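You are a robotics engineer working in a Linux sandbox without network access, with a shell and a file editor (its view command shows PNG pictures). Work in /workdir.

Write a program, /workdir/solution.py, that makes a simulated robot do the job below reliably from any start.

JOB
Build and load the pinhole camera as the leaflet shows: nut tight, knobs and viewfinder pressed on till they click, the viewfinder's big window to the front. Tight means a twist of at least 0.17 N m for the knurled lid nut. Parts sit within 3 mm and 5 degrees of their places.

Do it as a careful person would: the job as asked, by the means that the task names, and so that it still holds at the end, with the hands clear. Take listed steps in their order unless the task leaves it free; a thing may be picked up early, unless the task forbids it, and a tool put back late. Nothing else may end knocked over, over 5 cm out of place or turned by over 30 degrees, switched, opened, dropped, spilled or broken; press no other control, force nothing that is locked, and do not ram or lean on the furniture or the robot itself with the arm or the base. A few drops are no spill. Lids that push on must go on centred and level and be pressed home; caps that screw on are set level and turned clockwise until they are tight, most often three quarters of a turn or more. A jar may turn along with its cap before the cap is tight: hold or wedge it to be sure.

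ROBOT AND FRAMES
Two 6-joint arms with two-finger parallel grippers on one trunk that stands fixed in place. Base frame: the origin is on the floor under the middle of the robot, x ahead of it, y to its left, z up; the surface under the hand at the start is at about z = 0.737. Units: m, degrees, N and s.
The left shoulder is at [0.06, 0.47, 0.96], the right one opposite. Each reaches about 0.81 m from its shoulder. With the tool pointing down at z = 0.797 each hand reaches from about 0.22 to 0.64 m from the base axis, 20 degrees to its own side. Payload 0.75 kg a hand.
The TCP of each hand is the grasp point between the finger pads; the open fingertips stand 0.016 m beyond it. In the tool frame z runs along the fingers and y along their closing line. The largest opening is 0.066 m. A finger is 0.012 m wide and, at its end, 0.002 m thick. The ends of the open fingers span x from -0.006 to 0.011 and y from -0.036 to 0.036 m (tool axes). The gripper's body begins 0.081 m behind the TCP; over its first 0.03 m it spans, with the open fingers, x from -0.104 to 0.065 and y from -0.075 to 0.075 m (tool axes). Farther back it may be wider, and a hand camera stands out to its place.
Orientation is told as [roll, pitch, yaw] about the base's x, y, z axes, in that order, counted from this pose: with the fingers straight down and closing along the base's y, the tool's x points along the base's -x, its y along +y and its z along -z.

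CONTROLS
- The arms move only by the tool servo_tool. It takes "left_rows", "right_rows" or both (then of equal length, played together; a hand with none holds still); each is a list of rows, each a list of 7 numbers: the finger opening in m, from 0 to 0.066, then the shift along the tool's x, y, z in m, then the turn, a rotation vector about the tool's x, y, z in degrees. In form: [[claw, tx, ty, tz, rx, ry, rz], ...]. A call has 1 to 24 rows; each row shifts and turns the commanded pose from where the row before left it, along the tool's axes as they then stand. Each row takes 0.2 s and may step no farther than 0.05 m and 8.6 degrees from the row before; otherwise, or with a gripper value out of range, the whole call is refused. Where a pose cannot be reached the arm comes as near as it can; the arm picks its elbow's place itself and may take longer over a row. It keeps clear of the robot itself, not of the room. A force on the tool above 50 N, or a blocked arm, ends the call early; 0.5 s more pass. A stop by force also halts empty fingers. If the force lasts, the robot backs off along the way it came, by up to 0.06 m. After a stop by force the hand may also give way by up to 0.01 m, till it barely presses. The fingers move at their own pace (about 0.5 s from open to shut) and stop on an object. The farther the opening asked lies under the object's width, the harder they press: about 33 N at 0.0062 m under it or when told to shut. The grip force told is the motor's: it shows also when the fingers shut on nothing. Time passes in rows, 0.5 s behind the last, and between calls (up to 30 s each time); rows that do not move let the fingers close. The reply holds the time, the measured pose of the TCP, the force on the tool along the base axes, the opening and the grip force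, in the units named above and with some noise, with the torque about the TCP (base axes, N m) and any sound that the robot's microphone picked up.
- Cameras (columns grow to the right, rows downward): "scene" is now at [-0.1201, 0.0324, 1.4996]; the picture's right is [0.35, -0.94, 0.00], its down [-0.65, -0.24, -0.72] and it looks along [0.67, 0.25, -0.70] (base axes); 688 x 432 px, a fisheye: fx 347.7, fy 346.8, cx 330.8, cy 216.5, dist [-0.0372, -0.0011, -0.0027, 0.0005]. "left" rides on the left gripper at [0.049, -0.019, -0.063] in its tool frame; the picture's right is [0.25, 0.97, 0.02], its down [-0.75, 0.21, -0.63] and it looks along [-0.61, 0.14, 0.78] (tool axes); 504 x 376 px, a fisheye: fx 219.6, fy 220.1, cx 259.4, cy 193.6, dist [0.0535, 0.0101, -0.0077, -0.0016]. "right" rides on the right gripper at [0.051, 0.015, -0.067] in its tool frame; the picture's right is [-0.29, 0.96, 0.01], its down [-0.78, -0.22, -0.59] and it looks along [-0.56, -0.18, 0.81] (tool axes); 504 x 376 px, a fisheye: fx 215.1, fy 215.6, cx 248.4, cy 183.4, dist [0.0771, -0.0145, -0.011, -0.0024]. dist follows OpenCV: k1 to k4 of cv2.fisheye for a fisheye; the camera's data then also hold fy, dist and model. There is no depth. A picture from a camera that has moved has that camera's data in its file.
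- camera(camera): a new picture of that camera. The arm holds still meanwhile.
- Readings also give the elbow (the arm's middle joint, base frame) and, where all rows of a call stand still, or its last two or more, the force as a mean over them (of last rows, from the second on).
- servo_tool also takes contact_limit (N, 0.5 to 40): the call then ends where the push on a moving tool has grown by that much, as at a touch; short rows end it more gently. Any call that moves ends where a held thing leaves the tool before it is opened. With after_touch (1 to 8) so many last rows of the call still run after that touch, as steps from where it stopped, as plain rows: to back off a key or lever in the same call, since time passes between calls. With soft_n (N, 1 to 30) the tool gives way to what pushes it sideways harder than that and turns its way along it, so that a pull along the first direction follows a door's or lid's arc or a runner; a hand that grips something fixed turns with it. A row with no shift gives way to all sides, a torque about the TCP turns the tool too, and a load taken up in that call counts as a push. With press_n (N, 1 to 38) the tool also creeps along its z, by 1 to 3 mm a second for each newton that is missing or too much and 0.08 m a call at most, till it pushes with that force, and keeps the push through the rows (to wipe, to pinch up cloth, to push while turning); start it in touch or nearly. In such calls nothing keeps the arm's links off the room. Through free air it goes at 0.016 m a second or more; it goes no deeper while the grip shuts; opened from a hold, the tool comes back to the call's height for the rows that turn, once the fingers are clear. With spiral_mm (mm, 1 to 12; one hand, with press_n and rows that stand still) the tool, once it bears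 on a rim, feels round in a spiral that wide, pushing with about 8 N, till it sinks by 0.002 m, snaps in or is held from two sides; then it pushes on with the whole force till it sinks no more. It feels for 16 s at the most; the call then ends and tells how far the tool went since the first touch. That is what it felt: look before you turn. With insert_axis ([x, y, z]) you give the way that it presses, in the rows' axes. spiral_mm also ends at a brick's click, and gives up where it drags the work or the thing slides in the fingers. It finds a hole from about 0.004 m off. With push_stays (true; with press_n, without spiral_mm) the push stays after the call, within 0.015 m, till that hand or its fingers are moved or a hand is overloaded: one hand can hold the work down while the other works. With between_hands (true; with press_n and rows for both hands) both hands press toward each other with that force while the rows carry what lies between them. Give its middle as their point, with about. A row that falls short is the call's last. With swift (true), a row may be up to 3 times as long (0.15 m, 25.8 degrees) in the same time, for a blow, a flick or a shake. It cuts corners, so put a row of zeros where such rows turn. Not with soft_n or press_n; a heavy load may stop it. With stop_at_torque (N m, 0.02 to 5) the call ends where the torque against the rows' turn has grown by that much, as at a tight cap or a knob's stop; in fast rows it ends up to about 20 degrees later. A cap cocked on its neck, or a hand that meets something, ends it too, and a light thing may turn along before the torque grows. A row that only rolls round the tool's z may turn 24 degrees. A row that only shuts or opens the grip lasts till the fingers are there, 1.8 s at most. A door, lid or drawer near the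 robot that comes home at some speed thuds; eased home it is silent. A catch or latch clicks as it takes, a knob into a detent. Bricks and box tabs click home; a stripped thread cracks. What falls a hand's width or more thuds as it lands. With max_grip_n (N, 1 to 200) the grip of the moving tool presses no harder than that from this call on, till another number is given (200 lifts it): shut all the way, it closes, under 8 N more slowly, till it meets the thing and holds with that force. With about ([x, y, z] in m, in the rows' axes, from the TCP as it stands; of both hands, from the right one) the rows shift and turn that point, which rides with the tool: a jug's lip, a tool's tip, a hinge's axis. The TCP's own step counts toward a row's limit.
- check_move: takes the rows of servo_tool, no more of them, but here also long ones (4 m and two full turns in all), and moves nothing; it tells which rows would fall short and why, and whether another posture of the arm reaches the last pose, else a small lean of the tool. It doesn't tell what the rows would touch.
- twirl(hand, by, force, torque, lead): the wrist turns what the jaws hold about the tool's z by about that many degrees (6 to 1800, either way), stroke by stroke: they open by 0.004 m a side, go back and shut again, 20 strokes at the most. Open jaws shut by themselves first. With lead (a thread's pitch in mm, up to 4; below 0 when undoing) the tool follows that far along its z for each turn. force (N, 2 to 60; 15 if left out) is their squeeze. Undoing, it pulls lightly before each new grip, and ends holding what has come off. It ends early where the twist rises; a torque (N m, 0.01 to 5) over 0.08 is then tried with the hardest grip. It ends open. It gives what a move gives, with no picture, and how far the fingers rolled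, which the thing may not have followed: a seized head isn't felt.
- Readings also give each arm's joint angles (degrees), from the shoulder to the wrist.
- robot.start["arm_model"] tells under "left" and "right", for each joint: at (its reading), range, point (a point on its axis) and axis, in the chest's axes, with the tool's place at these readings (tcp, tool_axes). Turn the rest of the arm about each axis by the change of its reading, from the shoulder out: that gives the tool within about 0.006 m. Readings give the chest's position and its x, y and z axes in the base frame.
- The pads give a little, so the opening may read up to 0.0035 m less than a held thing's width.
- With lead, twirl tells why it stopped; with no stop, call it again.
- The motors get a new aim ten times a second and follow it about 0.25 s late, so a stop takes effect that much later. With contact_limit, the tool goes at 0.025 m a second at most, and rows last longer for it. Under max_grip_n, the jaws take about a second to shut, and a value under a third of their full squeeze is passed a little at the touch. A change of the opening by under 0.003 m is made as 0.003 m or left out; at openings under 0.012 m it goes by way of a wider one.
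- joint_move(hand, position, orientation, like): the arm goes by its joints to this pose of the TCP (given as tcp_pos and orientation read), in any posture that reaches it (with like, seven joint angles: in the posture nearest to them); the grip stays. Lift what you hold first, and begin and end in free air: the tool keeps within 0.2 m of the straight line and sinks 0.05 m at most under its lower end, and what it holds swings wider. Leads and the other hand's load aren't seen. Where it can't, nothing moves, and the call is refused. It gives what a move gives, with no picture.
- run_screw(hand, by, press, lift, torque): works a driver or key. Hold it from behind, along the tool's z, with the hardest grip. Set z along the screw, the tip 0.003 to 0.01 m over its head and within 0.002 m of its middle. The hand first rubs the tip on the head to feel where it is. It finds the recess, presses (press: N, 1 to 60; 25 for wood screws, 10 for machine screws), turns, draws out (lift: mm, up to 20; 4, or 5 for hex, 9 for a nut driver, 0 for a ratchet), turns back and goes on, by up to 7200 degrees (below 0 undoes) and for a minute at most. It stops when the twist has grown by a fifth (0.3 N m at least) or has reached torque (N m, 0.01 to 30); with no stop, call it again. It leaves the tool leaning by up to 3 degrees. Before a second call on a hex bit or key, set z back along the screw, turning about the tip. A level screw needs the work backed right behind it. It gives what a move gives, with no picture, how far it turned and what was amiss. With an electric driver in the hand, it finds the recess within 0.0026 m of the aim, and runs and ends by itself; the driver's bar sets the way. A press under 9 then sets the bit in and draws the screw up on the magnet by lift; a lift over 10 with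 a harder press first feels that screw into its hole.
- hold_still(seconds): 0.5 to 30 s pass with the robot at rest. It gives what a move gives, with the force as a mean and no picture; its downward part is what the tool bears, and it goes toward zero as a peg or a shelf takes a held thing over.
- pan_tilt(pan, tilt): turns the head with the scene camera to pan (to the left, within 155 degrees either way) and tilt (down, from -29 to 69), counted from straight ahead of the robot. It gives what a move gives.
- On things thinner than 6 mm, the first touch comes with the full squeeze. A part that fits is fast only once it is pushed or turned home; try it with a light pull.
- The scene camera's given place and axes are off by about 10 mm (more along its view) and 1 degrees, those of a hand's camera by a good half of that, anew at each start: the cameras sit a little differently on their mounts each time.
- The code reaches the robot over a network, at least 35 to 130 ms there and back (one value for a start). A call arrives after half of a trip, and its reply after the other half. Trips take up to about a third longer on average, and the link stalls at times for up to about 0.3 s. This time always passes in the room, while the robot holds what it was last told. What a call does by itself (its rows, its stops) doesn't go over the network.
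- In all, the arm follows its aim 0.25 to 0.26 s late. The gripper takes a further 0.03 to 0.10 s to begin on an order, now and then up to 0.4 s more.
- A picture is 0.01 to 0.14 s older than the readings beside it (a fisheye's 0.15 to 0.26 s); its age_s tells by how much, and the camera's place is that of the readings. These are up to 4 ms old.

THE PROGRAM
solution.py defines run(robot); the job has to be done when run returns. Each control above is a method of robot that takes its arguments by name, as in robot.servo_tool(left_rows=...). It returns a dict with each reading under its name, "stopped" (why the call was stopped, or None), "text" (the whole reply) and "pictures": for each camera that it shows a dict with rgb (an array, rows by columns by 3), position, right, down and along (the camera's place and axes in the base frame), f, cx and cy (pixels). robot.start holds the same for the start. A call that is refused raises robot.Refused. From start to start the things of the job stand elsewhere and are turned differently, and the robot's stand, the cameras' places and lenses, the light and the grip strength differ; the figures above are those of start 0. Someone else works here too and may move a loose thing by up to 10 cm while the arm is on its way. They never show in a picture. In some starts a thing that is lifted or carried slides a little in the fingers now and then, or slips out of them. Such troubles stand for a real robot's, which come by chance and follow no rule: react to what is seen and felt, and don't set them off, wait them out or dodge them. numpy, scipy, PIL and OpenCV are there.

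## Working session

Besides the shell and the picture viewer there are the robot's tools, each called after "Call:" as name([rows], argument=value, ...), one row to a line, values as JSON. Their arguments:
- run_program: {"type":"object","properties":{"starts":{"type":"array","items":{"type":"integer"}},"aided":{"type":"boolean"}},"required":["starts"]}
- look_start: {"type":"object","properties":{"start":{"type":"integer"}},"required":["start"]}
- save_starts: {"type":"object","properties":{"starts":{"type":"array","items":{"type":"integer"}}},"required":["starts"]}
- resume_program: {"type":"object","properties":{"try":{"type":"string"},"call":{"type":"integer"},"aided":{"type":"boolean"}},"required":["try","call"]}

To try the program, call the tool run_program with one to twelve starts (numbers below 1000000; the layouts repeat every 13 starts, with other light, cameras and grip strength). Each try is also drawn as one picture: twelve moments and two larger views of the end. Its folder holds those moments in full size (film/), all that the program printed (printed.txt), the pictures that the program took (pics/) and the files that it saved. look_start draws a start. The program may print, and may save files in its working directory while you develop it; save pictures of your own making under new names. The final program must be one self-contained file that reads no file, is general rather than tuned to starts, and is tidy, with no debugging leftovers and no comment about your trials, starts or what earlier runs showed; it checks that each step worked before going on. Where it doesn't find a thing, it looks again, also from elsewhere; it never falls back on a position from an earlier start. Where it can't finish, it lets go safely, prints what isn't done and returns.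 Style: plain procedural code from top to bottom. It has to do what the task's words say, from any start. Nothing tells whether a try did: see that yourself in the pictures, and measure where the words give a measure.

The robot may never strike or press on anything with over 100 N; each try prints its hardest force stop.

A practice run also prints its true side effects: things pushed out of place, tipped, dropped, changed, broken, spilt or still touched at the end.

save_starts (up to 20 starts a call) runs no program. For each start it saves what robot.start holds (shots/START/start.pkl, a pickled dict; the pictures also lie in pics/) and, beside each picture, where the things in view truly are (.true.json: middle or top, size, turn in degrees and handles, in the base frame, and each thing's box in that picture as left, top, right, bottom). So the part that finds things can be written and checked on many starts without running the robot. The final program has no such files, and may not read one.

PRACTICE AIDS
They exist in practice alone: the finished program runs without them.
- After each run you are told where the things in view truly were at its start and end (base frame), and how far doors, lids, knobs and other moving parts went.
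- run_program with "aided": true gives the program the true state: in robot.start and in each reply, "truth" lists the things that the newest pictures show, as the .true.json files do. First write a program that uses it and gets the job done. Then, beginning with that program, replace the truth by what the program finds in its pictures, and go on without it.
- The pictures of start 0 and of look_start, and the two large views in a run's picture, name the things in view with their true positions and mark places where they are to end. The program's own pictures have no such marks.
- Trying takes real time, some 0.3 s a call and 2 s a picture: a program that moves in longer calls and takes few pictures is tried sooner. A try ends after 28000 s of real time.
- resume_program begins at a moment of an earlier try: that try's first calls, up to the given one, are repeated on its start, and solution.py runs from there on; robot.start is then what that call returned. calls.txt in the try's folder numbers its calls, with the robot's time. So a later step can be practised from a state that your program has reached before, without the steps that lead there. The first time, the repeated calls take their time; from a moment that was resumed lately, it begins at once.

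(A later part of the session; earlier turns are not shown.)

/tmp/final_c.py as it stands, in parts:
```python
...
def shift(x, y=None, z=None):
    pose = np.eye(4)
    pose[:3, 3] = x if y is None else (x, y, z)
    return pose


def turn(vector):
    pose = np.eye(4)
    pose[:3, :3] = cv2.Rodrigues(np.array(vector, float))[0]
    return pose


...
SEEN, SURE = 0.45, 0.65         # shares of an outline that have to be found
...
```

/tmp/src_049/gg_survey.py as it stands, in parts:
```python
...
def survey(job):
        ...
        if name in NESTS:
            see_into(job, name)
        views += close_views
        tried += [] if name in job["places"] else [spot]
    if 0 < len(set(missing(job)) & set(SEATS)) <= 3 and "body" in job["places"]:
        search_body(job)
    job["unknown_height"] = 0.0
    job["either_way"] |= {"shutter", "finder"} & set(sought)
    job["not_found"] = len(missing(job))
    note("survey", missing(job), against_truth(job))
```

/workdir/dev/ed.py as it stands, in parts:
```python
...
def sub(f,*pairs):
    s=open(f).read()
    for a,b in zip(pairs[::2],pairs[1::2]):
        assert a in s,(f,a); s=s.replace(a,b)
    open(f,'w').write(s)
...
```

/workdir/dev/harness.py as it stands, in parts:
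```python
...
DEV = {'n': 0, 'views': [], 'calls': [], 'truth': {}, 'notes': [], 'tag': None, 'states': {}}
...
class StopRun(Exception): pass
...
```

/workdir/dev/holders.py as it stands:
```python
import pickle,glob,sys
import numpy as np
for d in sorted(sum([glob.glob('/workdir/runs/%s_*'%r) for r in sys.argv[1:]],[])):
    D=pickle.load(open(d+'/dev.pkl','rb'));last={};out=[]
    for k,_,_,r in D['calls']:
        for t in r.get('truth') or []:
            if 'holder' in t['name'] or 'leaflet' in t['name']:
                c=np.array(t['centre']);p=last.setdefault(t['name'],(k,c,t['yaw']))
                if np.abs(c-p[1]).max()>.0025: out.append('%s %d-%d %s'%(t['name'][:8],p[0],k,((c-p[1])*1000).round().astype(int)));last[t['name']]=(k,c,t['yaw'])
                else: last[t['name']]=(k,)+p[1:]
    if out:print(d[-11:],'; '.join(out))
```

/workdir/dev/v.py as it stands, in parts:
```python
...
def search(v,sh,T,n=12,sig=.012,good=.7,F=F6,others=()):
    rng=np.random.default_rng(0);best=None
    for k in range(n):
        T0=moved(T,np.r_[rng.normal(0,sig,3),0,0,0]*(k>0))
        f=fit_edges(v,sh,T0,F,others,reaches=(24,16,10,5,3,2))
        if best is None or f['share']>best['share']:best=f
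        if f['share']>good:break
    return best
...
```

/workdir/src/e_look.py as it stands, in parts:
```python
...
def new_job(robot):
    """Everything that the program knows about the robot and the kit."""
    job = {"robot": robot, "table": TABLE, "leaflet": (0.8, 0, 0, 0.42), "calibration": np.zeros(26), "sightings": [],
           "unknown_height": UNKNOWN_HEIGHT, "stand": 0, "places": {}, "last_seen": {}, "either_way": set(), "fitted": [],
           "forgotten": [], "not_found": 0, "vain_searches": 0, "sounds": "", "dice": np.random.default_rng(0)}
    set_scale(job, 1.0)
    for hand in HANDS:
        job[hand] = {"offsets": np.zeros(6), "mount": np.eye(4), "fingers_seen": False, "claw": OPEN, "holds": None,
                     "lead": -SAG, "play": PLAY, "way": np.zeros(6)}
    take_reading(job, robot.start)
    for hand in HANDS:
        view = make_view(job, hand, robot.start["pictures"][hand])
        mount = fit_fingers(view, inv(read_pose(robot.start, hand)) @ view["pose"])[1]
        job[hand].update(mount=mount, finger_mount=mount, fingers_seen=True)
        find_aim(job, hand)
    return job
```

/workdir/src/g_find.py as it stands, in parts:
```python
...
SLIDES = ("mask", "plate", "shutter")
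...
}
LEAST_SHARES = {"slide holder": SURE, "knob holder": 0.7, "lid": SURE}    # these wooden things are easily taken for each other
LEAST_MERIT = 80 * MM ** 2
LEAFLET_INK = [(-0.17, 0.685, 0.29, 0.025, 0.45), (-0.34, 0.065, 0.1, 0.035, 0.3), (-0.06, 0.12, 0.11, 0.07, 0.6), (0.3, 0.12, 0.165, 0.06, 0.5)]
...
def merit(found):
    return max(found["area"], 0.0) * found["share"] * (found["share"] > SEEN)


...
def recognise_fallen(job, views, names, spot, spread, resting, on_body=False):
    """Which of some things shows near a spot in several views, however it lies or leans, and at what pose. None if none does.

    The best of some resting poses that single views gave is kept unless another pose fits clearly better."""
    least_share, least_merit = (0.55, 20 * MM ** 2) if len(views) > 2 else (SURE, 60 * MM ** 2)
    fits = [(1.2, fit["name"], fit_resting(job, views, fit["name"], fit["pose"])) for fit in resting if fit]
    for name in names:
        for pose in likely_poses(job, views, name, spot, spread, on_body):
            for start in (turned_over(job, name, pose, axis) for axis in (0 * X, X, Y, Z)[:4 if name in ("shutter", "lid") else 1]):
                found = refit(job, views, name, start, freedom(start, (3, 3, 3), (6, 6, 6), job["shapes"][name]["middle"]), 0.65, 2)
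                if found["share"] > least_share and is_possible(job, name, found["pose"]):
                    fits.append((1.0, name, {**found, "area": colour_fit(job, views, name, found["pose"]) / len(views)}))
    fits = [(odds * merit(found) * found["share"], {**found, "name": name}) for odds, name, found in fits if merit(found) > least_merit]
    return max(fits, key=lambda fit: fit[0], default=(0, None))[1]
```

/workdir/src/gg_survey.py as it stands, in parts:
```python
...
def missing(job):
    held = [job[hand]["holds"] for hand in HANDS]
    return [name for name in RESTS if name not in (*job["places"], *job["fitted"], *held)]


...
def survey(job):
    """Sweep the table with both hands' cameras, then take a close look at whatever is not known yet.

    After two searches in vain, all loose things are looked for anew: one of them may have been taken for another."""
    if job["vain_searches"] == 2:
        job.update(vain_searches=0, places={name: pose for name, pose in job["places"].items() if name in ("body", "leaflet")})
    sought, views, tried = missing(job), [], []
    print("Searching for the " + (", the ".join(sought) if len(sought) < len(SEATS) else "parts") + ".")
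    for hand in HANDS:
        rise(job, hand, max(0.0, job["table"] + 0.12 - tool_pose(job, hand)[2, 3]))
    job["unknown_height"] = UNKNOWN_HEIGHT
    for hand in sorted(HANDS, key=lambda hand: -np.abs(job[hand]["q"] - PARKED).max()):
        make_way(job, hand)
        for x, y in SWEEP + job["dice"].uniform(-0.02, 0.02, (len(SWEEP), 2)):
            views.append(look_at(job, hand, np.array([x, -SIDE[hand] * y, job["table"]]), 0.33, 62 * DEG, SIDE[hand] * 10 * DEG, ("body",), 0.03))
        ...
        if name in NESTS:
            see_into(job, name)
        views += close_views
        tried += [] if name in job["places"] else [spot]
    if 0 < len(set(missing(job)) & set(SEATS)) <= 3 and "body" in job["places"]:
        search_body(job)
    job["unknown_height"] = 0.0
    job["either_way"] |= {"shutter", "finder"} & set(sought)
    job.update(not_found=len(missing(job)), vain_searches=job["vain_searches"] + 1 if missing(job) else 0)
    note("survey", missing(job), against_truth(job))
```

```bash
cd /workdir && ./n 054_130 | grep -E "spot|nests|survey|forget|FITTED|CRASH|fetch|closed" | grep -v "None$" | cut -c1-160 | tail -n +12 | head -60
```

```text
77 survey [] ['WRONG shutter 4 mm -178 deg' 'WRONG finder 1 mm 179 deg']
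91 closed body 5.4 6.34 [-1 0.8 -0.1]
154 spot [570 344 745.8] 115 2 ('mask', 0.8, 648, -1.0)
159 spot [492 311 745.8] 102 2 ('shutter', 0.51, 347, 0.1)
216 spot [522 329 745.8] 82.2 2 ('plate', 0.51, 427, -0.1)
216 survey [] ['WRONG knob holder 527 mm -62 deg' 'WRONG slide holder 556 mm -28 deg' 'WRONG finder 1 mm 179 deg' 'WRONG shutter 41 mm -88 deg' 'WRONG plate 56 
216 fetch mask ('left', 1.0, 4)
227 closed mask 1.9 3.17 [0.4 0 0.2]
261 FITTED mask TRUE off [0 0.3 -0.1] yaw -180 tilt 0
345 survey ['plate'] ['WRONG knob holder 527 mm -62 deg' 'WRONG slide holder 556 mm -28 deg' 'WRONG finder 1 mm 179 deg' 'WRONG shutter 41 mm -89 deg']
366 spot [552 341 745.8] 88.6 2 ('plate', 0.51, 305, 0.0)
366 survey [] ['WRONG knob holder 527 mm -62 deg' 'WRONG slide holder 556 mm -28 deg' 'WRONG finder 1 mm 179 deg' 'WRONG shutter 41 mm -89 deg' 'WRONG plate 71 
366 fetch plate ('left', 3.35, 7)
447 survey ['plate'] ['WRONG knob holder 527 mm -62 deg' 'WRONG slide holder 556 mm -28 deg' 'WRONG finder 1 mm 179 deg' 'WRONG shutter 41 mm -89 deg']
468 spot [549 344 745.8] 90.4 2 ('plate', 0.5, 296, 0.0)
468 survey [] ['WRONG knob holder 527 mm -62 deg' 'WRONG slide holder 556 mm -28 deg' 'WRONG finder 1 mm 179 deg' 'WRONG shutter 41 mm -89 deg' 'WRONG plate 71 
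468 fetch plate ('left', 3.45, 7)
550 survey ['plate'] ['WRONG knob holder 527 mm -62 deg' 'WRONG slide holder 556 mm -28 deg' 'WRONG finder 1 mm 179 deg' 'WRONG shutter 41 mm -89 deg']
572 spot [552 341 745.8] 89.3 2 ('plate', 0.49, 290, 0.0)
572 survey [] ['WRONG knob holder 527 mm -62 deg' 'WRONG slide holder 556 mm -28 deg' 'WRONG finder 1 mm 179 deg' 'WRONG shutter 41 mm -89 deg' 'WRONG plate 71 
572 fetch plate ('left', 3.57, 8)
620 spot [543 338 745.8] 86 2 ('plate', 0.54, 399, 0.0)
620 survey [] ['WRONG knob holder 527 mm -62 deg' 'WRONG slide holder 556 mm -28 deg' 'WRONG finder 1 mm 179 deg' 'WRONG shutter 41 mm -89 deg' 'WRONG plate 70 
620 fetch plate ('left', 3.1, 2)
698 survey ['plate'] ['WRONG knob holder 527 mm -62 deg' 'WRONG slide holder 556 mm -28 deg' 'WRONG finder 1 mm 179 deg' 'WRONG shutter 41 mm -89 deg']
```

```bash
cd /workdir && grep -n "def close_on" -A28 src/i_handle.py
```

```text
74:def close_on(job, hand, name, grasp, pose):
75-    """Shut the fingers on a part at a pose. Gives whether they hold it."""
76-    arm = job[hand]
77-    set_claw(job, hand, 0)
78-    pause(job, hand, 2)
79-    note("  closed", name, arm["width"] / MM, grasp["width"] / MM, gap(inv(grasp["pose"]), inv(tool_pose(job, hand)) @ pose)[:3] / MM)
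80-    if arm["width"] < 0.2 * MM or abs(arm["width"] + 1.5 * MM - grasp["width"]) > 4 * MM:
81-        return False
82-    arm.update(holds=name, held=squeezed(inv(tool_pose(job, hand)) @ pose, grasp), taken_from=pose,
83-               held_width=grasp["width"], grip_width=arm["width"])
84-    job["places"].pop(name, None)
85-    return True
86-
87-
88-def still_holds(job, hand):
89-    arm = job[hand]
90-    return bool(arm["holds"]) and arm["width"] > max(0.2 * MM, min(0.5 * arm["grip_width"], arm["grip_width"] - 3 * MM))
91-
92-
93-def rise(job, hand, height, pace=0.01):
94-    """Lift the tool straight up, in a second move if the first falls short. Gives whether nothing held it back."""
95-    goal = shift(height * Z) @ tool_pose(job, hand)
96-    return height <= 0 or glide(job, hand, goal, pace) and ((goal - tool_pose(job, hand))[2, 3] < 6 * MM or glide(job, hand, goal, pace))
97-
98-
99-def below_stud(job, height):
100-    """How far something at a height has to rise to be well clear of the body's stud."""
101-    return job["table"] + 0.09 * job["scale"] + 0.018 - height
102-
```

```bash
cd /workdir && python3 - <<'E'
exec(open('dev/ed.py').read())
sub('src/gg_survey.py',
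'''    After two searches in vain, all loose things are looked for anew: one of them may have been taken for another."""
    if job["vain_searches"] == 2:
        job.update(vain_searches=0, places={name: pose for name, pose in job["places"].items() if name in ("body", "leaflet")})
''','''    After three searches that led to no grip, all loose things are looked for anew: one may have been taken for another."""
    job["searches"] += 1
    if job["searches"] % 4 == 0:
        job["places"] = {name: pose for name, pose in job["places"].items() if name in ("body", "leaflet")}
''',
'''    job.update(not_found=len(missing(job)), vain_searches=job["vain_searches"] + 1 if missing(job) else 0)
''','''    job["not_found"] = len(missing(job))
''')
sub('src/e_look.py','"vain_searches": 0, ','"searches": 0, ')
sub('src/i_handle.py','''    job["places"].pop(name, None)
    return True


def still_holds''','''    job["places"].pop(name, None)
    job["searches"] = 0
    return True


def still_holds''')
E
cat > /tmp/stop.py <<'E'
MOST_SURVEYS = 7
_gr2 = get_ready
def get_ready(job):
    ok = _gr2(job)
    P = job['places']
    P['knob holder'], P['slide holder'] = P['slide holder'] @ shift(0.027, 0.0, 0) @ turn(Z * np.pi / 2), P['knob holder'] @ shift(0, -0.044, 0)
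    for n in SLIDES: P.pop(n)
    DEV['planted'] = 2
    return ok
_si2 = see_into
def see_into(job, holder):
    if DEV.get('planted') and job['searches'] < 4 and not DEV.get('fresh'): return
    DEV['fresh'] = bool(DEV.get('planted'))
    return _si2(job, holder)
_fp2 = fit_part
def fit_part(job, name):
    if name == 'film': raise StopRun()
    return _fp2(job, name)
E
python3 build.py /tmp/stop.py; grep -n "survey(job)" src/*.py
```

```text
3073 lines
src/gg_survey.py:338:def survey(job):
src/m_main.py:34:            survey(job)
src/m_main.py:62:    survey(job)
src/m_main.py:92:                survey(job)
src/m_main.py:162:            survey(job)
```

Call:
run_program(starts=[130], aided=true)

```text
start 130: the program ran to its end; ended at 1580 s after 621 calls; force stops 0; side effects: none; picture: runs/055_start130/film.png
truly, at the start (base frame, m): pinhole camera body middle [0.385, 0.053, 0.786], turned 62.0 degrees; film roll middle [0.633, 0.232, 0.77], turned 52.0 degrees; empty spool middle [0.454, 0.02, 0.77], turned 8.0 degrees; frame mask middle [0.57, 0.324, 0.775], turned 119.0 degrees; pinhole plate middle [0.53, 0.303, 0.775], turned -61.0 degrees; shutter slide middle [0.485, 0.278, 0.778], turned -63.0 degrees; camera lid middle [0.697, -0.274, 0.745], turned -51.0 degrees; knurled lid nut middle [0.667, -0.105, 0.743], turned 87.0 degrees; winding knob middle [0.643, -0.127, 0.752], turned -46.0 degrees; winding knob middle [0.521, -0.347, 0.752], turned -68.0 degrees; viewfinder middle [0.562, 0.194, 0.748], turned -72.0 degrees; knob holder middle [0.569, -0.25, 0.747], turned 91.0 degrees; slide holder middle [0.529, 0.302, 0.746], turned -61.0 degrees
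truly, at the end (base frame, m): pinhole camera body middle [0.326, 0.007, 0.786], turned -74.0 degrees; film roll middle [0.633, 0.232, 0.77], turned 52.0 degrees; empty spool middle [0.454, 0.02, 0.77], turned 8.0 degrees; frame mask middle [0.339, 0.011, 0.778], turned 106.0 degrees; pinhole plate middle [0.308, 0.002, 0.778], turned -74.0 degrees; shutter slide middle [0.296, -0.002, 0.795], turned -74.0 degrees; camera lid middle [0.697, -0.274, 0.745], turned -51.0 degrees; knurled lid nut middle [0.667, -0.105, 0.743], turned 87.0 degrees; winding knob middle [0.521, -0.347, 0.752], turned -68.0 degrees; viewfinder middle [0.562, 0.194, 0.748], turned -72.0 degrees; knob holder middle [0.569, -0.25, 0.747], turned 91.0 degrees; slide holder middle [0.499, 0.343, 0.746], turned -50.0 degrees
Searching for the parts.
Searching for the mask, the plate, the shutter.
Searching for the plate.
Searching for the plate.
Searching for the plate.
Searching for the parts.
```

```bash
cd /workdir && ./n 055_130 | grep -E "spot|nests|survey|forget|FITTED|CRASH|fetch|closed" | grep -v "None$" | cut -c1-160 | tail -n +12 | head -60
```

```text
79 survey [] ['WRONG shutter 6 mm -177 deg']
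91 closed body 5.4 6.34 [-0.3 -1 -0.7]
154 spot [567 344 745.5] 113 2 ('mask', 0.78, 491, -1.0)
158 spot [492 311 745.5] 102 2 ('shutter', 0.71, 462, 1.0)
162 spot [510 323 745.5] 100 2 ('plate', 0.47, 262, 0.1)
162 survey [] ['WRONG knob holder 527 mm -61 deg' 'WRONG slide holder 556 mm -28 deg' 'WRONG plate 45 mm -2 deg']
162 fetch mask ('left', 0.88, 1)
173 closed mask 1.9 3.17 [0.6 0 0.6]
210 FITTED mask TRUE off [-0.5 -0.7 -0.1] yaw -180 tilt 0
308 survey ['plate'] ['WRONG knob holder 527 mm -61 deg' 'WRONG slide holder 597 mm -39 deg' 'WRONG shutter 41 mm -14 deg']
384 survey ['plate'] ['WRONG knob holder 527 mm -61 deg' 'WRONG slide holder 597 mm -39 deg' 'WRONG shutter 41 mm -14 deg']
459 survey ['plate'] ['WRONG knob holder 527 mm -61 deg' 'WRONG slide holder 597 mm -39 deg' 'WRONG shutter 41 mm -14 deg']
481 spot [681 -271 745.5] 141 1 ('lid', 0.96, 8523, 1.0)
484 spot [507 344 745.5] 133 1 ('slide holder', 0.86, 10231, 1.0)
486 nests slide holder ['plate' 'shutter'] [0 131.9 0 0 0 106.8]
489 spot [573 -253 745.5] 82 1 ('knob holder', 0.87, 3124, 1.0)
491 nests knob holder ['knob' 'second knob'] [0 0 0 0]
493 spot [651 -121 745.5] 58.9 1 ('knob', 0.75, 409, -1.0)
496 spot [639 230 745.5] 51.4 1 ('film', 0.97, 916, 1.0)
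498 spot [441 17 745.5] 59.7 1 ('spool', 0.98, 1092, 1.0)
500 spot [564 191 745.5] 42.8 1 ('finder', 0.75, 501, 1.0)
505 spot [666 -106 745.5] 39.5 1 ('nut', 0.66, 260, 1.0)
508 spot [516 -352 745.5] 38.7 1 ('second knob', 0.72, 418, -1.0)
508 survey [] ['WRONG shutter 7 mm 177 deg' 'WRONG finder 0 mm -179 deg']
508 fetch plate ('left', 0.66, 3)
520 closed plate 1.1 1.69 [0.3 0 -0.1]
561 FITTED plate TRUE off [-0.2 -0.2 -0.1] yaw 0 tilt 0
566 fetch shutter ('left', 0.05, 0)
577 closed shutter 3.2 4.23 [-1.8 0.9 -0.3]
621 FITTED shutter TRUE off [0.4 -0.6 0] yaw 0 tilt 0
```

```bash
cd /workdir && ./n 055_130 209 262 | cut -c1-200; python3 dev/holders.py 055; grep -n "^def rake" -A62 src/*.py | cut -d- -f3-
```

```text
210 place body 0.899 638 [0 0.3 -0.1] [0.1 -0.1 -0.1]
210 FITTED mask TRUE off [-0.5 -0.7 -0.1] yaw -180 tilt 0
210 fetch plate None
210 rake plate left 15 [-61.2 65.9 -14]
223 STRAINED left [-0.6 -5.2 -1.7]
223 down 1.72 [0.2 0.1]
228 forget plate None
253 spot [510 353 745.5] 128 2 None
257 spot [541.9 276.6 764.6] 88.8 2 None
55_start130 slide ho 224-225 [-21  28   0]; slide ho 225-226 [-9 13  0]
src/i_handle.py:304:def rake(job, name):
    """Draw a part that no hand can pinch some way along the table. Gives whether one reached it."""
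    for _, (hand, tool, stroke) in zip(range(3), rakings(job, name)):
        note("rake", name, hand, lean_of(tool) / DEG, stroke / MM)
        if make_way(job, hand) and travel(job, hand, angles_for(job, hand, shift(0.04 * Z) @ tool)):
            set_claw(job, hand, 0)
            if come_down(job, hand, tool) and sink(job, hand, MM - stroke[2]):
                glide(job, hand, shift(stroke) @ tool, 0.005, free=False, start=shift(stroke[2] * Z) @ tool)
            rise(job, hand, 0.04)
            set_claw(job, hand, OPEN)
            return True
    return False


def carrying_cost(job, hand, grasp, goal, bend):
    """How awkward it is to take the body to a goal in some grasp; inf if the elbow would be bent by less than about an angle."""
    start, end = (angles_for(job, hand, pose @ grasp["pose"]) for pose in (job["places"]["body"], goal))
    strong = end is not None and min(start[2], end[2] + 6 * DEG) > bend
    return posture_cost(job, hand, goal @ grasp["pose"], 0.03) if strong else np.inf


def drag_body(job, hand):
    """Slide the held body by a free way to where its arm is strong enough, or as near to that as can be, and lift it there."""
    tool = tool_pose(job, hand)
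    body, inward = tool @ job[hand]["held"], (SHOULDER[hand] - tool[:3, 3]) * (1, 1, 0)
    room, steps = min(0.012, clearance(job, arm_skin(job, hand, job[hand]["q"])) - MM), [0 * X]
    for side in range(-75, 76, 15):
        for step in np.arange(0.02, 0.25, 0.02)[:, None] * apply(turn(Z * side * DEG), unit(inward)):
            q = angles_for(job, hand, shift(step) @ tool)
            if q is None or crowded(job, "body", shift(step) @ body, room) or clearance(job, arm_skin(job, hand, q)) < room:
                break
            steps.append(step)
    best = min(steps, key=lambda step: max(length(inward - step), STRONG_REACH) + 0.2 * length(step))
    note("  drag", best / MM, length(inward))
    glide(job, hand, shift(best + 0.01 * Z) @ tool, 0.008, start=shift(0.01 * Z) @ tool)
    rise(job, hand, 0.012 + (tool - tool_pose(job, hand))[2, 3], 0.004)


def move_body(job, goals):
    """Stand the body at the first of some poses that a hand can take it to. Gives whether there is such a pose.

    A stretched arm is weak, so it is the last choice."""
    for bend, goal in [(bend * DEG, goal) for bend in (58, 50, 0) for goal in goals]:
        plan = plan_grasp(job, "body", lambda hand, grasp: carrying_cost(job, hand, grasp, goal, bend))
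        if plan:
            note("move to", goal[:2, 3] / MM, heading(goal[:, 0]) / DEG, bend / DEG, (plan["hand"], round(float(plan["cost"]), 2), round(lean_of(job["places"]["body"] @ plan["pose"]) / DEG)))
            hand = plan["hand"]
            if pick(job, "body", plan):
                drag_body(job, hand)
                update_held(job, [snap(job, hand)], hand)
                if set_down(job, hand, goal) and not update_place(job, [snap(job, hand)], "body", 8):
                    forget(job, "body")
            return True
    return False
```

```bash
cd /workdir && python3 - <<'E'
import glob,re,collections
import numpy as np
S=collections.defaultdict(list)
for f in sorted(glob.glob('runs/03[3-8]*/notes.txt')+glob.glob('runs/04*/notes.txt')+glob.glob('runs/05*/notes.txt')):
    cur=[]
    for l in open(f).read().split('\n'):
        m=re.search(r" spot .* 2 \('([a-z ]+)', ([\d.]+), (\d+), (-?[\d.]+)",l)
        if m: cur.append(m)
        if ' survey ' in l:
            for m in cur:
                w=re.search(r"WRONG %s (\d+) mm"%m.group(1),l)
                S[m.group(1),bool(w and int(w.group(1))>18)].append((float(m.group(2)),int(m.group(3))))
            cur=[]
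for k in sorted(S): print(k,len(S[k]),sorted(S[k])[:14] if not k[1] else sorted(S[k]))
E
```

```text
('film', False) 2 [(0.81, 400), (0.83, 360)]
('finder', False) 56 [(0.5, 427), (0.54, 338), (0.54, 393), (0.56, 523), (0.58, 445), (0.59, 242), (0.59, 444), (0.61, 446), (0.61, 449), (0.62, 395), (0.63, 508), (0.63, 514), (0.64, 510), (0.64, 536)]
('finder', True) 1 [(0.56, 126)]
('knob', False) 8 [(0.74, 238), (0.79, 225), (0.83, 172), (0.87, 92), (0.9, 337), (0.93, 154), (0.93, 198), (0.96, 161)]
('knob', True) 1 [(0.84, 358)]
('lid', False) 6 [(0.88, 1541), (0.9, 6043), (0.92, 5061), (0.93, 6743), (0.96, 5729), (0.96, 6933)]
('mask', False) 40 [(0.76, 417), (0.78, 491), (0.79, 790), (0.8, 357), (0.8, 648), (0.8, 654), (0.89, 1006), (0.9, 1017), (0.9, 1147), (0.9, 1160), (0.91, 426), (0.92, 1097), (0.93, 1260), (0.94, 798)]
('mask', True) 19 [(0.57, 277), (0.64, 217), (0.65, 96), (0.67, 118), (0.74, 83), (0.83, 109), (0.88, 104), (0.91, 99), (0.91, 122), (0.91, 149), (0.92, 145), (0.95, 126), (0.95, 133), (0.96, 128), (0.96, 133), (0.96, 134), (0.96, 1128), (0.98, 736), (0.98, 1200)]
('nut', False) 15 [(0.67, 121), (0.71, 205), (0.71, 211), (0.71, 220), (0.72, 139), (0.73, 226), (0.74, 262), (0.74, 263), (0.75, 201), (0.75, 262), (0.77, 208), (0.78, 141), (0.79, 260), (0.81, 116)]
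('nut', True) 1 [(0.83, 310)]
('plate', False) 38 [(0.67, 680), (0.78, 1154), (0.81, 429), (0.81, 1002), (0.82, 931), (0.83, 293), (0.84, 85), (0.87, 758), (0.87, 772), (0.87, 777), (0.88, 748), (0.89, 1089), (0.9, 1025), (0.91, 981)]
('plate', True) 13 [(0.47, 262), (0.49, 290), (0.5, 296), (0.51, 305), (0.51, 427), (0.54, 399), (0.63, 104), (0.66, 91), (0.8, 357), (0.85, 334), (0.89, 402), (0.9, 400), (0.94, 501)]
('second knob', False) 8 [(0.63, 361), (0.77, 241), (0.81, 373), (0.82, 189), (0.83, 352), (0.84, 366), (0.85, 145), (0.87, 326)]
('shutter', False) 40 [(0.63, 415), (0.63, 420), (0.67, 627), (0.68, 662), (0.68, 662), (0.69, 182), (0.69, 566), (0.7, 368), (0.71, 462), (0.73, 691), (0.75, 202), (0.75, 208), (0.78, 212), (0.78, 713)]
('shutter', True) 8 [(0.51, 347), (0.57, 274), (0.65, 261), (0.7, 291), (0.73, 387), (0.95, 178), (0.98, 324), (0.98, 533)]
('spool', False) 4 [(0.49, 276), (0.49, 281), (0.72, 772), (0.86, 479)]
```

```bash
cd /workdir && grep -h " on body . (" runs/0[345]*/notes.txt | sed 's/.*on body//' | sort -t, -k2 -n | head -30 | tr '\n' ';'
```

```text
 4 ('knob', 0.61, 161, -1.0); 4 ('second knob', 0.65, 193, -0.0); 4 ('mask', 0.74, 284, 0.7); 4 ('finder', 0.79, 284, 1.0); 4 ('nut', 0.79, 113, 1.0); 4 ('second knob', 0.79, 140, -0.0); 4 ('mask', 0.8, 382, -0.8); 4 ('mask', 0.81, 239, -0.8); 4 ('mask', 0.81, 246, -0.8); 4 ('mask', 0.82, 290, -0.7); 4 ('mask', 0.82, 370, -0.7); 4 ('mask', 0.82, 389, -1.0); 4 ('mask', 0.83, 261, -0.7); 4 ('mask', 0.84, 316, -0.6); 4 ('mask', 0.85, 707, -0.0); 4 ('mask', 0.87, 280, -0.6); 4 ('mask', 0.87, 353, -0.6); 4 ('mask', 0.89, 362, 0.7); 4 ('lid', 0.9, 2934, -0.8); 4 ('mask', 0.9, 431, -0.6); 4 ('knob', 0.92, 105, 1.0); 4 ('mask', 0.93, 553, -0.6); 4 ('knob', 0.94, 85, 1.0); 4 ('knob', 0.97, 206, 1.0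); 4 ('knob', 0.97, 248, 1.0);
```

```bash
cd /workdir && python3 - <<'E'
exec(open('dev/ed.py').read())
sub('src/g_find.py',
'''LEAST_SHARES = {"slide holder": SURE, "knob holder": 0.7, "lid": SURE}    # these wooden things are easily taken for each other
''','''LEAST_SHARES = {"slide holder": SURE, "knob holder": 0.7, "lid": SURE, **dict.fromkeys(SLIDES, 0.6)}     # oblongs are easily mixed up
''',
'''    fits = [(odds * merit(found) * found["share"], {**found, "name": name}) for odds, name, found in fits if merit(found) > least_merit]
''','''    fits = [(odds * merit(found) * found["share"], {**found, "name": name}) for odds, name, found in fits
            if merit(found) > least_merit and found["share"] > LEAST_SHARES.get(name, SEEN)]
''')
E
python3 build.py && python3 dev/lint.py; diff /tmp/final_c.py solution.py; cp solution.py /tmp/final_d.py; rm -rf /tmp/src_056; cp -r src /tmp/src_056
```

```text
2898 lines
unused {'run'} | long lines 0 | lines 2898
766c766
<            "forgotten": [], "not_found": 0, "sounds": "", "dice": np.random.default_rng(0)}
---
>            "forgotten": [], "not_found": 0, "searches": 0, "sounds": "", "dice": np.random.default_rng(0)}
1044a1045,1046
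> LEAST_SHARES = {"slide holder": SURE, "knob holder": 0.7, "lid": SURE, **dict.fromkeys(SLIDES, 0.6)}     # oblongs are easily mixed up
> LEAST_MERIT = 80 * MM ** 2
1207,1210c1209,1213
<             area, pose = colour_matches(job, views[0], name, rest, spot, spread)[0]
<             matches.append((area, unusual if rank or name in SLIDES else 1.0, name, rest, pose))
<     most, best = 80 * MM ** 2, None
<     for area, odds, name, rest, pose in sorted(matches, key=lambda match: -match[0] * match[1])[:10]:
---
>             for reach in (spread, 0.015)[:1 + (name in NESTS)]:
>                 area, pose = colour_matches(job, views[0], name, rest, spot, reach)[0]
>                 matches.append((area, unusual if rank or name in SLIDES else 1.0, name, rest, pose))
>     most, best = LEAST_MERIT, None
>     for area, odds, name, rest, pose in sorted(matches, key=lambda match: -match[0] * match[1])[:12]:
1215c1218
<                 if odds * merit(found) > most and is_possible(job, name, found["pose"]):
---
>                 if odds * merit(found) > most and found["share"] > LEAST_SHARES.get(name, SEEN) and is_possible(job, name, found["pose"]):
1279c1282,1283
<     fits = [(odds * merit(found) * found["share"], {**found, "name": name}) for odds, name, found in fits if merit(found) > least_merit]
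---
>     fits = [(odds * merit(found) * found["share"], {**found, "name": name}) for odds, name, found in fits
>             if merit(found) > least_merit and found["share"] > LEAST_SHARES.get(name, SEEN)]
1516c1520
<     if view and not plain and len(names) <= 3:
---
>     if view and not plain and (found or len(names) <= 3):
1518c1522,1524
<         if views[1]:
---
>         if views[1] and len(names) > 3:
>             found = found if merit(fit_resting(level, views[1:], found["name"], found["pose"])) > LEAST_MERIT else None
>         elif views[1]:
1611c1617,1622
<     """Sweep the table with both hands' cameras, then take a close look at whatever is not known yet."""
---
>     """Sweep the table with both hands' cameras, then take a close look at whatever is not known yet.
> 
>     After three searches that led to no grip, all loose things are looked for anew: one may have been taken for another."""
>     job["searches"] += 1
>     if job["searches"] % 4 == 0:
>         job["places"] = {name: pose for name, pose in job["places"].items() if name in ("body", "leaflet")}
1888a1900
>     job["searches"] = 0
```

Call:
run_program(starts=[132,133,134,135,136,137,138,143])

```text
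start 132: the program ran to its end; ended at 2039 s after 1028 calls; force stops 0; side effects: none; picture: runs/056_start132/film.png
truly, at the start (base frame, m): pinhole camera body middle [0.434, -0.195, 0.797], turned -56.0 degrees; film roll middle [0.557, 0.422, 0.782], turned -116.0 degrees; empty spool middle [0.488, 0.138, 0.782], turned 10.0 degrees; frame mask middle [0.472, 0.257, 0.787], turned 89.0 degrees; pinhole plate middle [0.424, 0.257, 0.787], turned -91.0 degrees; shutter slide middle [0.376, 0.258, 0.789], turned -91.0 degrees; camera lid middle [0.661, -0.184, 0.756], turned -74.0 degrees; winding knob middle [0.401, -0.042, 0.764], turned 164.0 degrees; winding knob middle [0.563, -0.215, 0.768], turned -94.0 degrees; viewfinder middle [0.554, 0.18, 0.76], turned 40.0 degrees; slide holder middle [0.426, 0.257, 0.757], turned -91.0 degrees; knob holder middle [0.557, -0.192, 0.758], turned -75.0 degrees
truly, at the end (base frame, m): pinhole camera body middle [0.331, -0.001, 0.797], turned -76.0 degrees; shutter slide middle [0.301, -0.008, 0.806], turned -76.0 degrees; camera lid middle [0.335, 0.0, 0.833], turned -76.0 degrees; knurled lid nut middle [0.332, -0.001, 0.84], turned -80.0 degrees; winding knob middle [0.327, 0.059, 0.834], turned -89.0 degrees; winding knob middle [0.355, -0.056, 0.834], turned -62.0 degrees; viewfinder middle [0.328, 0.03, 0.845], turned -76.0 degrees
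Searching for the parts.
The right hand has lost the body.
Searching for the body.
The nut holds against a twist of 0.39 N m.
The camera is built and loaded.

start 133: the program ran to its end; ended at 1967 s after 1018 calls; force stops 0; side effects: none; picture: runs/056_start133/film.png
truly, at the start (base frame, m): pinhole camera body middle [0.583, 0.104, 0.795], turned 177.0 degrees; film roll middle [0.395, -0.006, 0.78], turned 176.0 degrees; empty spool middle [0.568, -0.056, 0.78], turned 156.0 degrees; frame mask middle [0.445, 0.289, 0.785], turned 93.0 degrees; pinhole plate middle [0.4, 0.286, 0.785], turned -87.0 degrees; shutter slide middle [0.354, 0.284, 0.787], turned -87.0 degrees; camera lid middle [0.381, -0.195, 0.756], turned -69.0 degrees; knurled lid nut middle [0.544, -0.017, 0.755], turned 89.0 degrees; winding knob middle [0.547, -0.223, 0.763], turned -129.0 degrees; winding knob middle [0.642, -0.202, 0.767], turned 179.0 degrees; viewfinder middle [0.523, 0.192, 0.76], turned -165.0 degrees; slide holder middle [0.401, 0.286, 0.757], turned -87.0 degrees
truly, at the end (base frame, m): pinhole camera body middle [0.334, 0.007, 0.795], turned -74.0 degrees; shutter slide middle [0.305, -0.001, 0.804], turned -74.0 degrees; camera lid middle [0.337, 0.007, 0.829], turned -74.0 degrees; knurled lid nut middle [0.335, 0.007, 0.836], turned -159.0 degrees; winding knob middle [0.327, 0.063, 0.83], turned -175.0 degrees; winding knob middle [0.359, -0.045, 0.83], turned -142.0 degrees; viewfinder middle [0.329, 0.035, 0.84], turned -74.0 degrees; slide holder middle [0.401, 0.286, 0.757], turned -86.0 degrees
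Searching for the parts.
The nut holds against a twist of 0.30 N m.
The camera is built and loaded.

start 134: the program ran to its end; ended at 2182 s after 1142 calls; force stops 0; side effects: none; picture: runs/056_start134/film.png
truly, at the start (base frame, m): pinhole camera body middle [0.552, 0.106, 0.792], turned -47.0 degrees; film roll middle [0.471, -0.213, 0.776], turned -53.0 degrees; empty spool middle [0.405, -0.029, 0.776], turned -118.0 degrees; frame mask middle [0.605, 0.432, 0.782], turned 113.0 degrees; pinhole plate middle [0.563, 0.415, 0.782], turned -67.0 degrees; shutter slide middle [0.523, 0.398, 0.784], turned 113.0 degrees; camera lid middle [0.329, 0.08, 0.751], turned -117.0 degrees; knurled lid nut middle [0.579, -0.029, 0.75], turned -20.0 degrees; winding knob middle [0.496, -0.147, 0.758], turned -141.0 degrees; winding knob middle [0.444, -0.16, 0.763], turned -132.0 degrees; viewfinder middle [0.459, 0.237, 0.755], turned 22.0 degrees; knob holder middle [0.442, -0.137, 0.753], turned -85.0 degrees; slide holder middle [0.562, 0.414, 0.752], turned -67.0 degrees; camera leaflet middle [0.77, 0.062, 0.885], turned -72.0 degrees
truly, at the end (base frame, m): pinhole camera body middle [0.317, -0.005, 0.792], turned -73.0 degrees; shutter slide middle [0.288, -0.014, 0.801], turned -73.0 degrees; camera lid middle [0.321, -0.003, 0.828], turned -73.0 degrees; knurled lid nut middle [0.319, -0.004, 0.835], turned -128.0 degrees; winding knob middle [0.31, 0.056, 0.829], turned -151.0 degrees; winding knob middle [0.344, -0.059, 0.829], turned -104.0 degrees; viewfinder middle [0.312, 0.026, 0.84], turned -73.0 degrees
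Searching for the parts.
The nut holds against a twist of 0.31 N m.
The camera is built and loaded.

start 135: the program ran to its end; ended at 2274 s after 1185 calls; force stops 0; side effects: none; picture: runs/056_start135/film.png
truly, at the start (base frame, m): pinhole camera body middle [0.56, 0.027, 0.785], turned -1.0 degrees; film roll middle [0.657, 0.125, 0.771], turned 71.0 degrees; empty spool middle [0.416, 0.112, 0.771], turned -15.0 degrees; frame mask middle [0.572, 0.314, 0.776], turned -120.0 degrees; pinhole plate middle [0.536, 0.335, 0.776], turned -120.0 degrees; shutter slide middle [0.5, 0.356, 0.778], turned 60.0 degrees; camera lid middle [0.6, -0.241, 0.748], turned -105.0 degrees; knurled lid nut middle [0.548, -0.058, 0.747], turned 126.0 degrees; winding knob middle [0.468, -0.189, 0.758], turned 21.0 degrees; winding knob middle [0.485, -0.228, 0.758], turned -78.0 degrees; viewfinder middle [0.542, 0.122, 0.751], turned 15.0 degrees; slide holder middle [0.535, 0.336, 0.749], turned -120.0 degrees; knob holder middle [0.476, -0.209, 0.75], turned -67.0 degrees
truly, at the end (base frame, m): pinhole camera body middle [0.324, 0.0, 0.785], turned -78.0 degrees; shutter slide middle [0.297, -0.005, 0.793], turned -78.0 degrees; camera lid middle [0.328, 0.001, 0.817], turned -78.0 degrees; knurled lid nut middle [0.326, 0.001, 0.824], turned 94.0 degrees; winding knob middle [0.345, -0.05, 0.818], turned 43.0 degrees; winding knob middle [0.322, 0.055, 0.818], turned 46.0 degrees; viewfinder middle [0.322, 0.029, 0.828], turned -79.0 degrees
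Searching for the parts.
The nut holds against a twist of 0.28 N m.
The camera is built and loaded.

start 136: the program ran to its end; ended at 5235 s after 2114 calls; force stops 0; side effects: none; picture: runs/056_start136/film.png
truly, at the start (base frame, m): pinhole camera body middle [0.499, 0.166, 0.788], turned 109.0 degrees; film roll middle [0.732, 0.355, 0.773], turned -72.0 degrees; empty spool middle [0.722, -0.263, 0.773], turned -102.0 degrees; frame mask middle [0.5, 0.384, 0.778], turned 120.0 degrees; pinhole plate middle [0.461, 0.361, 0.778], turned -60.0 degrees; shutter slide middle [0.417, 0.336, 0.78], turned -60.0 degrees; camera lid middle [0.632, 0.118, 0.748], turned 114.0 degrees; knurled lid nut middle [0.463, -0.053, 0.747], turned 46.0 degrees; winding knob middle [0.538, -0.191, 0.759], turned 62.0 degrees; winding knob middle [0.561, -0.232, 0.759], turned 1.0 degrees; viewfinder middle [0.624, 0.285, 0.752], turned 36.0 degrees; knob holder middle [0.549, -0.212, 0.75], turned -61.0 degrees; slide holder middle [0.46, 0.361, 0.749], turned -60.0 degrees
truly, at the end (base frame, m): pinhole camera body middle [0.333, -0.004, 0.788], turned -77.0 degrees; shutter slide middle [0.304, -0.011, 0.797], turned -77.0 degrees; camera lid middle [0.337, -0.003, 0.823], turned -77.0 degrees; knurled lid nut middle [0.335, -0.004, 0.831], turned -84.0 degrees; winding knob middle [0.356, -0.059, 0.825], turned 91.0 degrees; winding knob middle [0.33, 0.056, 0.825], turned -61.0 degrees; viewfinder middle [0.33, 0.027, 0.836], turned -81.0 degrees; slide holder middle [0.459, 0.361, 0.749], turned -60.0 degrees
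Searching for the parts.
Searching for the spool.
Searching for the spool.
Searching for the spool.
Searching for the slide holder, the knob holder, the lid, the spool, the nut, the knob, the second knob, the finder.
Searching for the spool.
Searching for the spool.
Searching for the spool.
Searching for the slide holder, the knob holder, the lid, the spool, the nut, the knob, the second knob, the finder.
Searching for the spool.
Searching for the spool.
Searching for the spool.
Searching for the slide holder, the knob holder, the lid, the spool, the nut, the knob, the second knob, the finder.
Searching for the spool.
The nut holds against a twist of 0.32 N m.
The camera is built and loaded.

start 137: the program ran to its end; ended at 2948 s after 1384 calls; force stops 0; side effects: none; picture: runs/056_start137/film.png
truly, at the start (base frame, m): pinhole camera body middle [0.572, 0.004, 0.791], turned -166.0 degrees; film roll middle [0.487, -0.278, 0.775], turned 73.0 degrees; empty spool middle [0.665, 0.129, 0.775], turned -80.0 degrees; frame mask middle [0.546, 0.324, 0.781], turned 91.0 degrees; pinhole plate middle [0.497, 0.323, 0.781], turned -89.0 degrees; shutter slide middle [0.449, 0.322, 0.783], turned -89.0 degrees; camera lid middle [0.384, -0.082, 0.75], turned -163.0 degrees; knurled lid nut middle [0.56, -0.111, 0.749], turned -178.0 degrees; winding knob middle [0.55, -0.193, 0.762], turned 73.0 degrees; winding knob middle [0.561, -0.239, 0.762], turned 167.0 degrees; viewfinder middle [0.483, 0.234, 0.754], turned 164.0 degrees; slide holder middle [0.499, 0.323, 0.751], turned -89.0 degrees; knob holder middle [0.556, -0.216, 0.752], turned -76.0 degrees
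truly, at the end (base frame, m): pinhole camera body middle [0.321, -0.001, 0.791], turned -79.0 degrees; shutter slide middle [0.29, -0.008, 0.8], turned -79.0 degrees; camera lid middle [0.325, -0.001, 0.827], turned -79.0 degrees; knurled lid nut middle [0.322, -0.001, 0.834], turned 124.0 degrees; winding knob middle [0.319, 0.059, 0.828], turned 25.0 degrees; winding knob middle [0.343, -0.059, 0.828], turned -164.0 degrees; viewfinder middle [0.319, 0.029, 0.839], turned -80.0 degrees
Searching for the parts.
Searching for the plate.
Searching for the plate.
Searching for the plate.
Searching for the parts.
The nut holds against a twist of 0.30 N m.
The camera is built and loaded.

start 138: the program ran to its end; ended at 2010 s after 1011 calls; force stops 0; side effects: none; picture: runs/056_start138/film.png
truly, at the start (base frame, m): pinhole camera body middle [0.595, 0.101, 0.776], turned -89.0 degrees; film roll middle [0.563, 0.274, 0.762], turned 139.0 degrees; empty spool middle [0.529, 0.353, 0.762], turned -170.0 degrees; frame mask middle [0.474, 0.384, 0.767], turned 82.0 degrees; pinhole plate middle [0.429, 0.39, 0.767], turned -98.0 degrees; shutter slide middle [0.385, 0.396, 0.769], turned -98.0 degrees; camera lid middle [0.556, -0.261, 0.738], turned -21.0 degrees; knurled lid nut middle [0.455, 0.027, 0.737], turned -101.0 degrees; winding knob middle [0.601, -0.116, 0.745], turned -2.0 degrees; winding knob middle [0.401, -0.204, 0.749], turned -11.0 degrees; viewfinder middle [0.657, 0.237, 0.741], turned 150.0 degrees; slide holder middle [0.43, 0.39, 0.739], turned -98.0 degrees; knob holder middle [0.41, -0.184, 0.74], turned -114.0 degrees
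truly, at the end (base frame, m): pinhole camera body middle [0.324, 0.011, 0.776], turned -71.0 degrees; shutter slide middle [0.297, 0.001, 0.785], turned -70.0 degrees; camera lid middle [0.328, 0.012, 0.81], turned -71.0 degrees; knurled lid nut middle [0.326, 0.011, 0.816], turned 21.0 degrees; winding knob middle [0.315, 0.067, 0.811], turned 152.0 degrees; winding knob middle [0.352, -0.038, 0.811], turned 17.0 degrees; viewfinder middle [0.318, 0.04, 0.821], turned -72.0 degrees; slide holder middle [0.429, 0.39, 0.739], turned -98.0 degrees
Searching for the parts.
The nut holds against a twist of 0.40 N m.
The camera is built and loaded.

start 143: the program ran to its end; ended at 2370 s after 1171 calls; force stops 0; side effects: none; picture: runs/056_start143/film.png
truly, at the start (base frame, m): pinhole camera body middle [0.385, 0.053, 0.786], turned 62.0 degrees; film roll middle [0.633, 0.232, 0.77], turned 52.0 degrees; empty spool middle [0.454, 0.02, 0.77], turned 8.0 degrees; frame mask middle [0.57, 0.324, 0.775], turned 119.0 degrees; pinhole plate middle [0.53, 0.303, 0.775], turned -61.0 degrees; shutter slide middle [0.485, 0.278, 0.778], turned -63.0 degrees; camera lid middle [0.697, -0.274, 0.745], turned -51.0 degrees; knurled lid nut middle [0.667, -0.105, 0.743], turned 87.0 degrees; winding knob middle [0.639, -0.122, 0.752], turned -46.0 degrees; winding knob middle [0.519, -0.338, 0.752], turned -71.0 degrees; viewfinder middle [0.562, 0.194, 0.748], turned -72.0 degrees; slide holder middle [0.529, 0.302, 0.746], turned -61.0 degrees
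truly, at the end (base frame, m): pinhole camera body middle [0.322, 0.004, 0.786], turned -74.0 degrees; shutter slide middle [0.293, -0.004, 0.795], turned -74.0 degrees; camera lid middle [0.326, 0.005, 0.821], turned -74.0 degrees; knurled lid nut middle [0.324, 0.005, 0.829], turned -127.0 degrees; winding knob middle [0.349, -0.05, 0.822], turned 163.0 degrees; winding knob middle [0.315, 0.064, 0.822], turned 131.0 degrees; viewfinder middle [0.317, 0.035, 0.834], turned -74.0 degrees
Searching for the parts.
Searching for the nut.
Searching for the nut.
Searching for the nut.
Searching for the slide holder, the knob holder, the nut, the knob, the second knob, the finder.
Searching for the nut.
The nut holds against a twist of 0.24 N m.
The camera is built and loaded.
```

```bash
cd /workdir && cat dev/inside.py && python3 dev/inside.py 056
```

```text
exec(open('/workdir/dev/w.py').read())
# for each try: the last close picture of the open body, and the last close picture of all
ims=[[],[]]
for d in sorted(sum((glob.glob('/workdir/runs/%s*'%a.replace('_','_start')) for a in sys.argv[1:]),[])):
    vs=[]
    for f in sorted(glob.glob(d+'/pics/*t.json'),key=lambda f:int(os.path.basename(f).split('_')[0])):
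        j=json.load(open(f)); P=frame(np.array(j['right']),np.array(j['down']),np.array(j['along']),np.array(j['position']))
        t=np.array([.326,.005,.815]); e=P[:3,3]-t
        if length(e)<.16 and unit(e)[2]>.6:
            im=cv2.imread(f[:-4]+'png')[...,::-1].astype(np.float32)/255
            v={**j,'pose':P,'n':os.path.basename(f)[:-5]}; im=im/np.percentile(im.reshape(-1,3),88,axis=0); v['image']=im.astype(np.float32)
            g=apply(shift(t)@turn(Z*-75*DEG),np.dstack([*np.mgrid[-.07:.07:.004,-.025:.025:.004],np.zeros((35,13))]).reshape(-1,3))
            c=sample(v['image'],project(v,g)); v['lid']=np.mean((c[:,0]>.6)&(c[:,0]>1.25*c[:,2])); vs.append(v)
    k=next((i for i,v in enumerate(vs) if i>6 and v['lid']>.35),len(vs))
    for row,v in zip(ims,(vs[k-1],vs[-1])):
        u,w=np.meshgrid(np.linspace(-.1,.1,310),np.linspace(.058,-.058,180))
        uv=project(v,apply(shift(.326,.005,.815)@turn(Z*-75*DEG),np.dstack([u,w,0*u]))).astype(np.float32)
        im=(255*np.clip(cv2.remap(np.ascontiguousarray(v['image'][...,::-1]),uv[...,0],uv[...,1],cv2.INTER_CUBIC)*.9,0,1)**.55).astype(np.uint8)
        cv2.putText(im,d[-3:]+' '+v['n'],(3,14),0,.45,(0,160,0),1); row.append(im)
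tile(ims[0]+ims[1],4)
```

View /tmp/a.png

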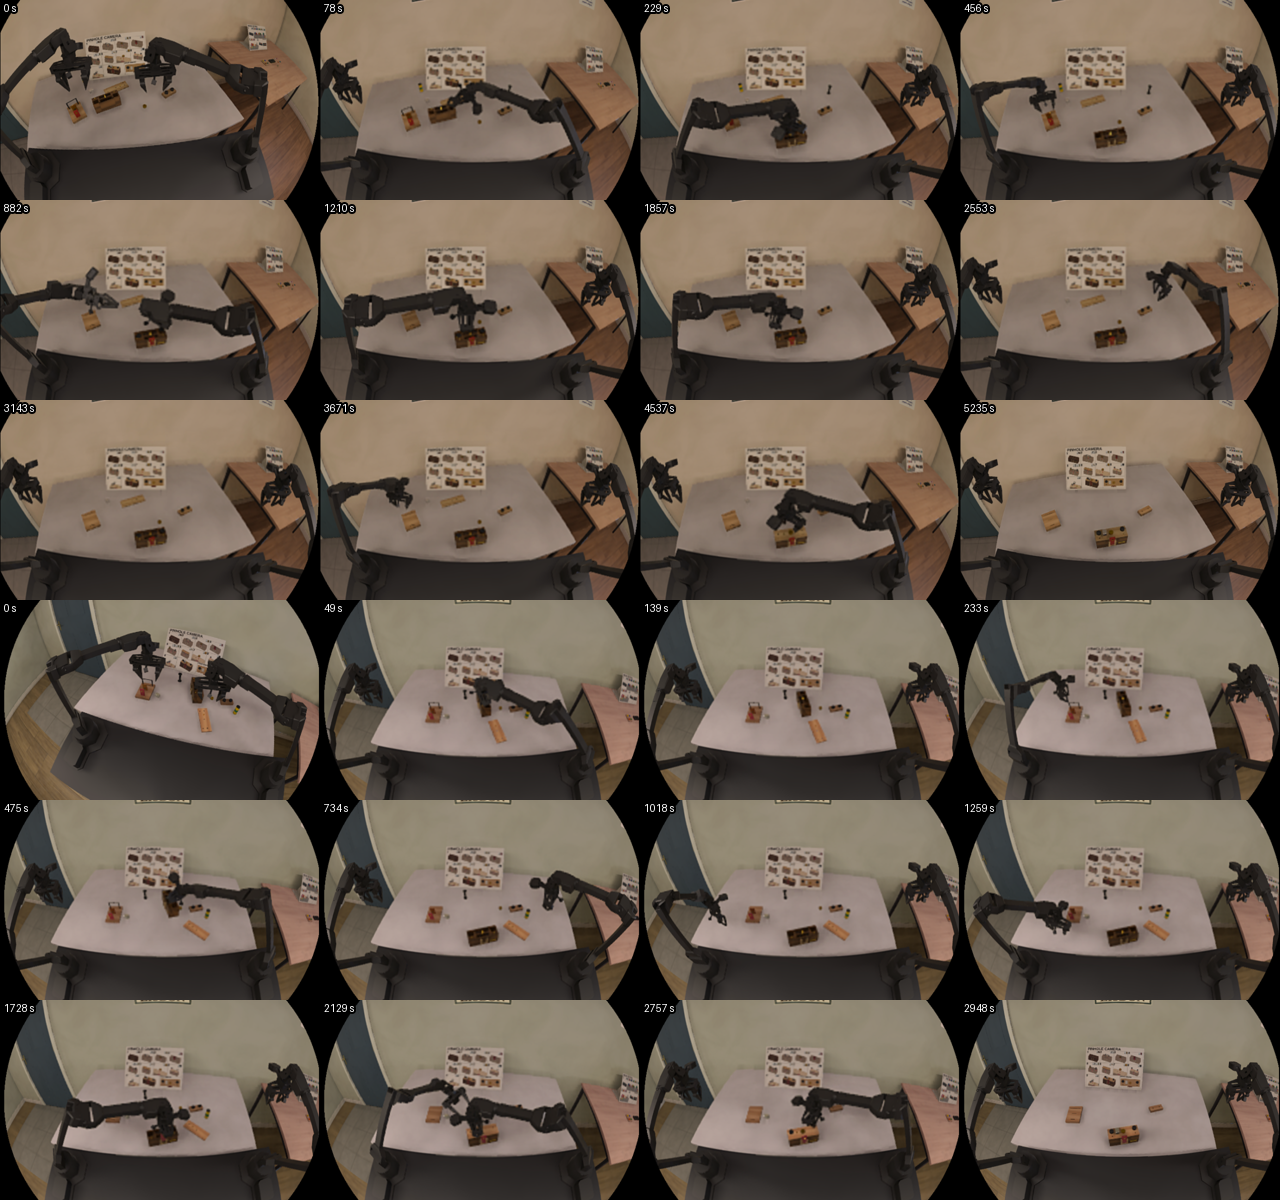

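```bash
cd /workdir && cmp solution.py /tmp/final_d.py && echo same && python3 - <<'E'
import cv2,numpy as np
ims=[cv2.imread('runs/056_start%d/film.png'%s)[:600] for s in (136,137)]
cv2.imwrite('/tmp/a.png',np.vstack(ims))
E
```

```text
same
```

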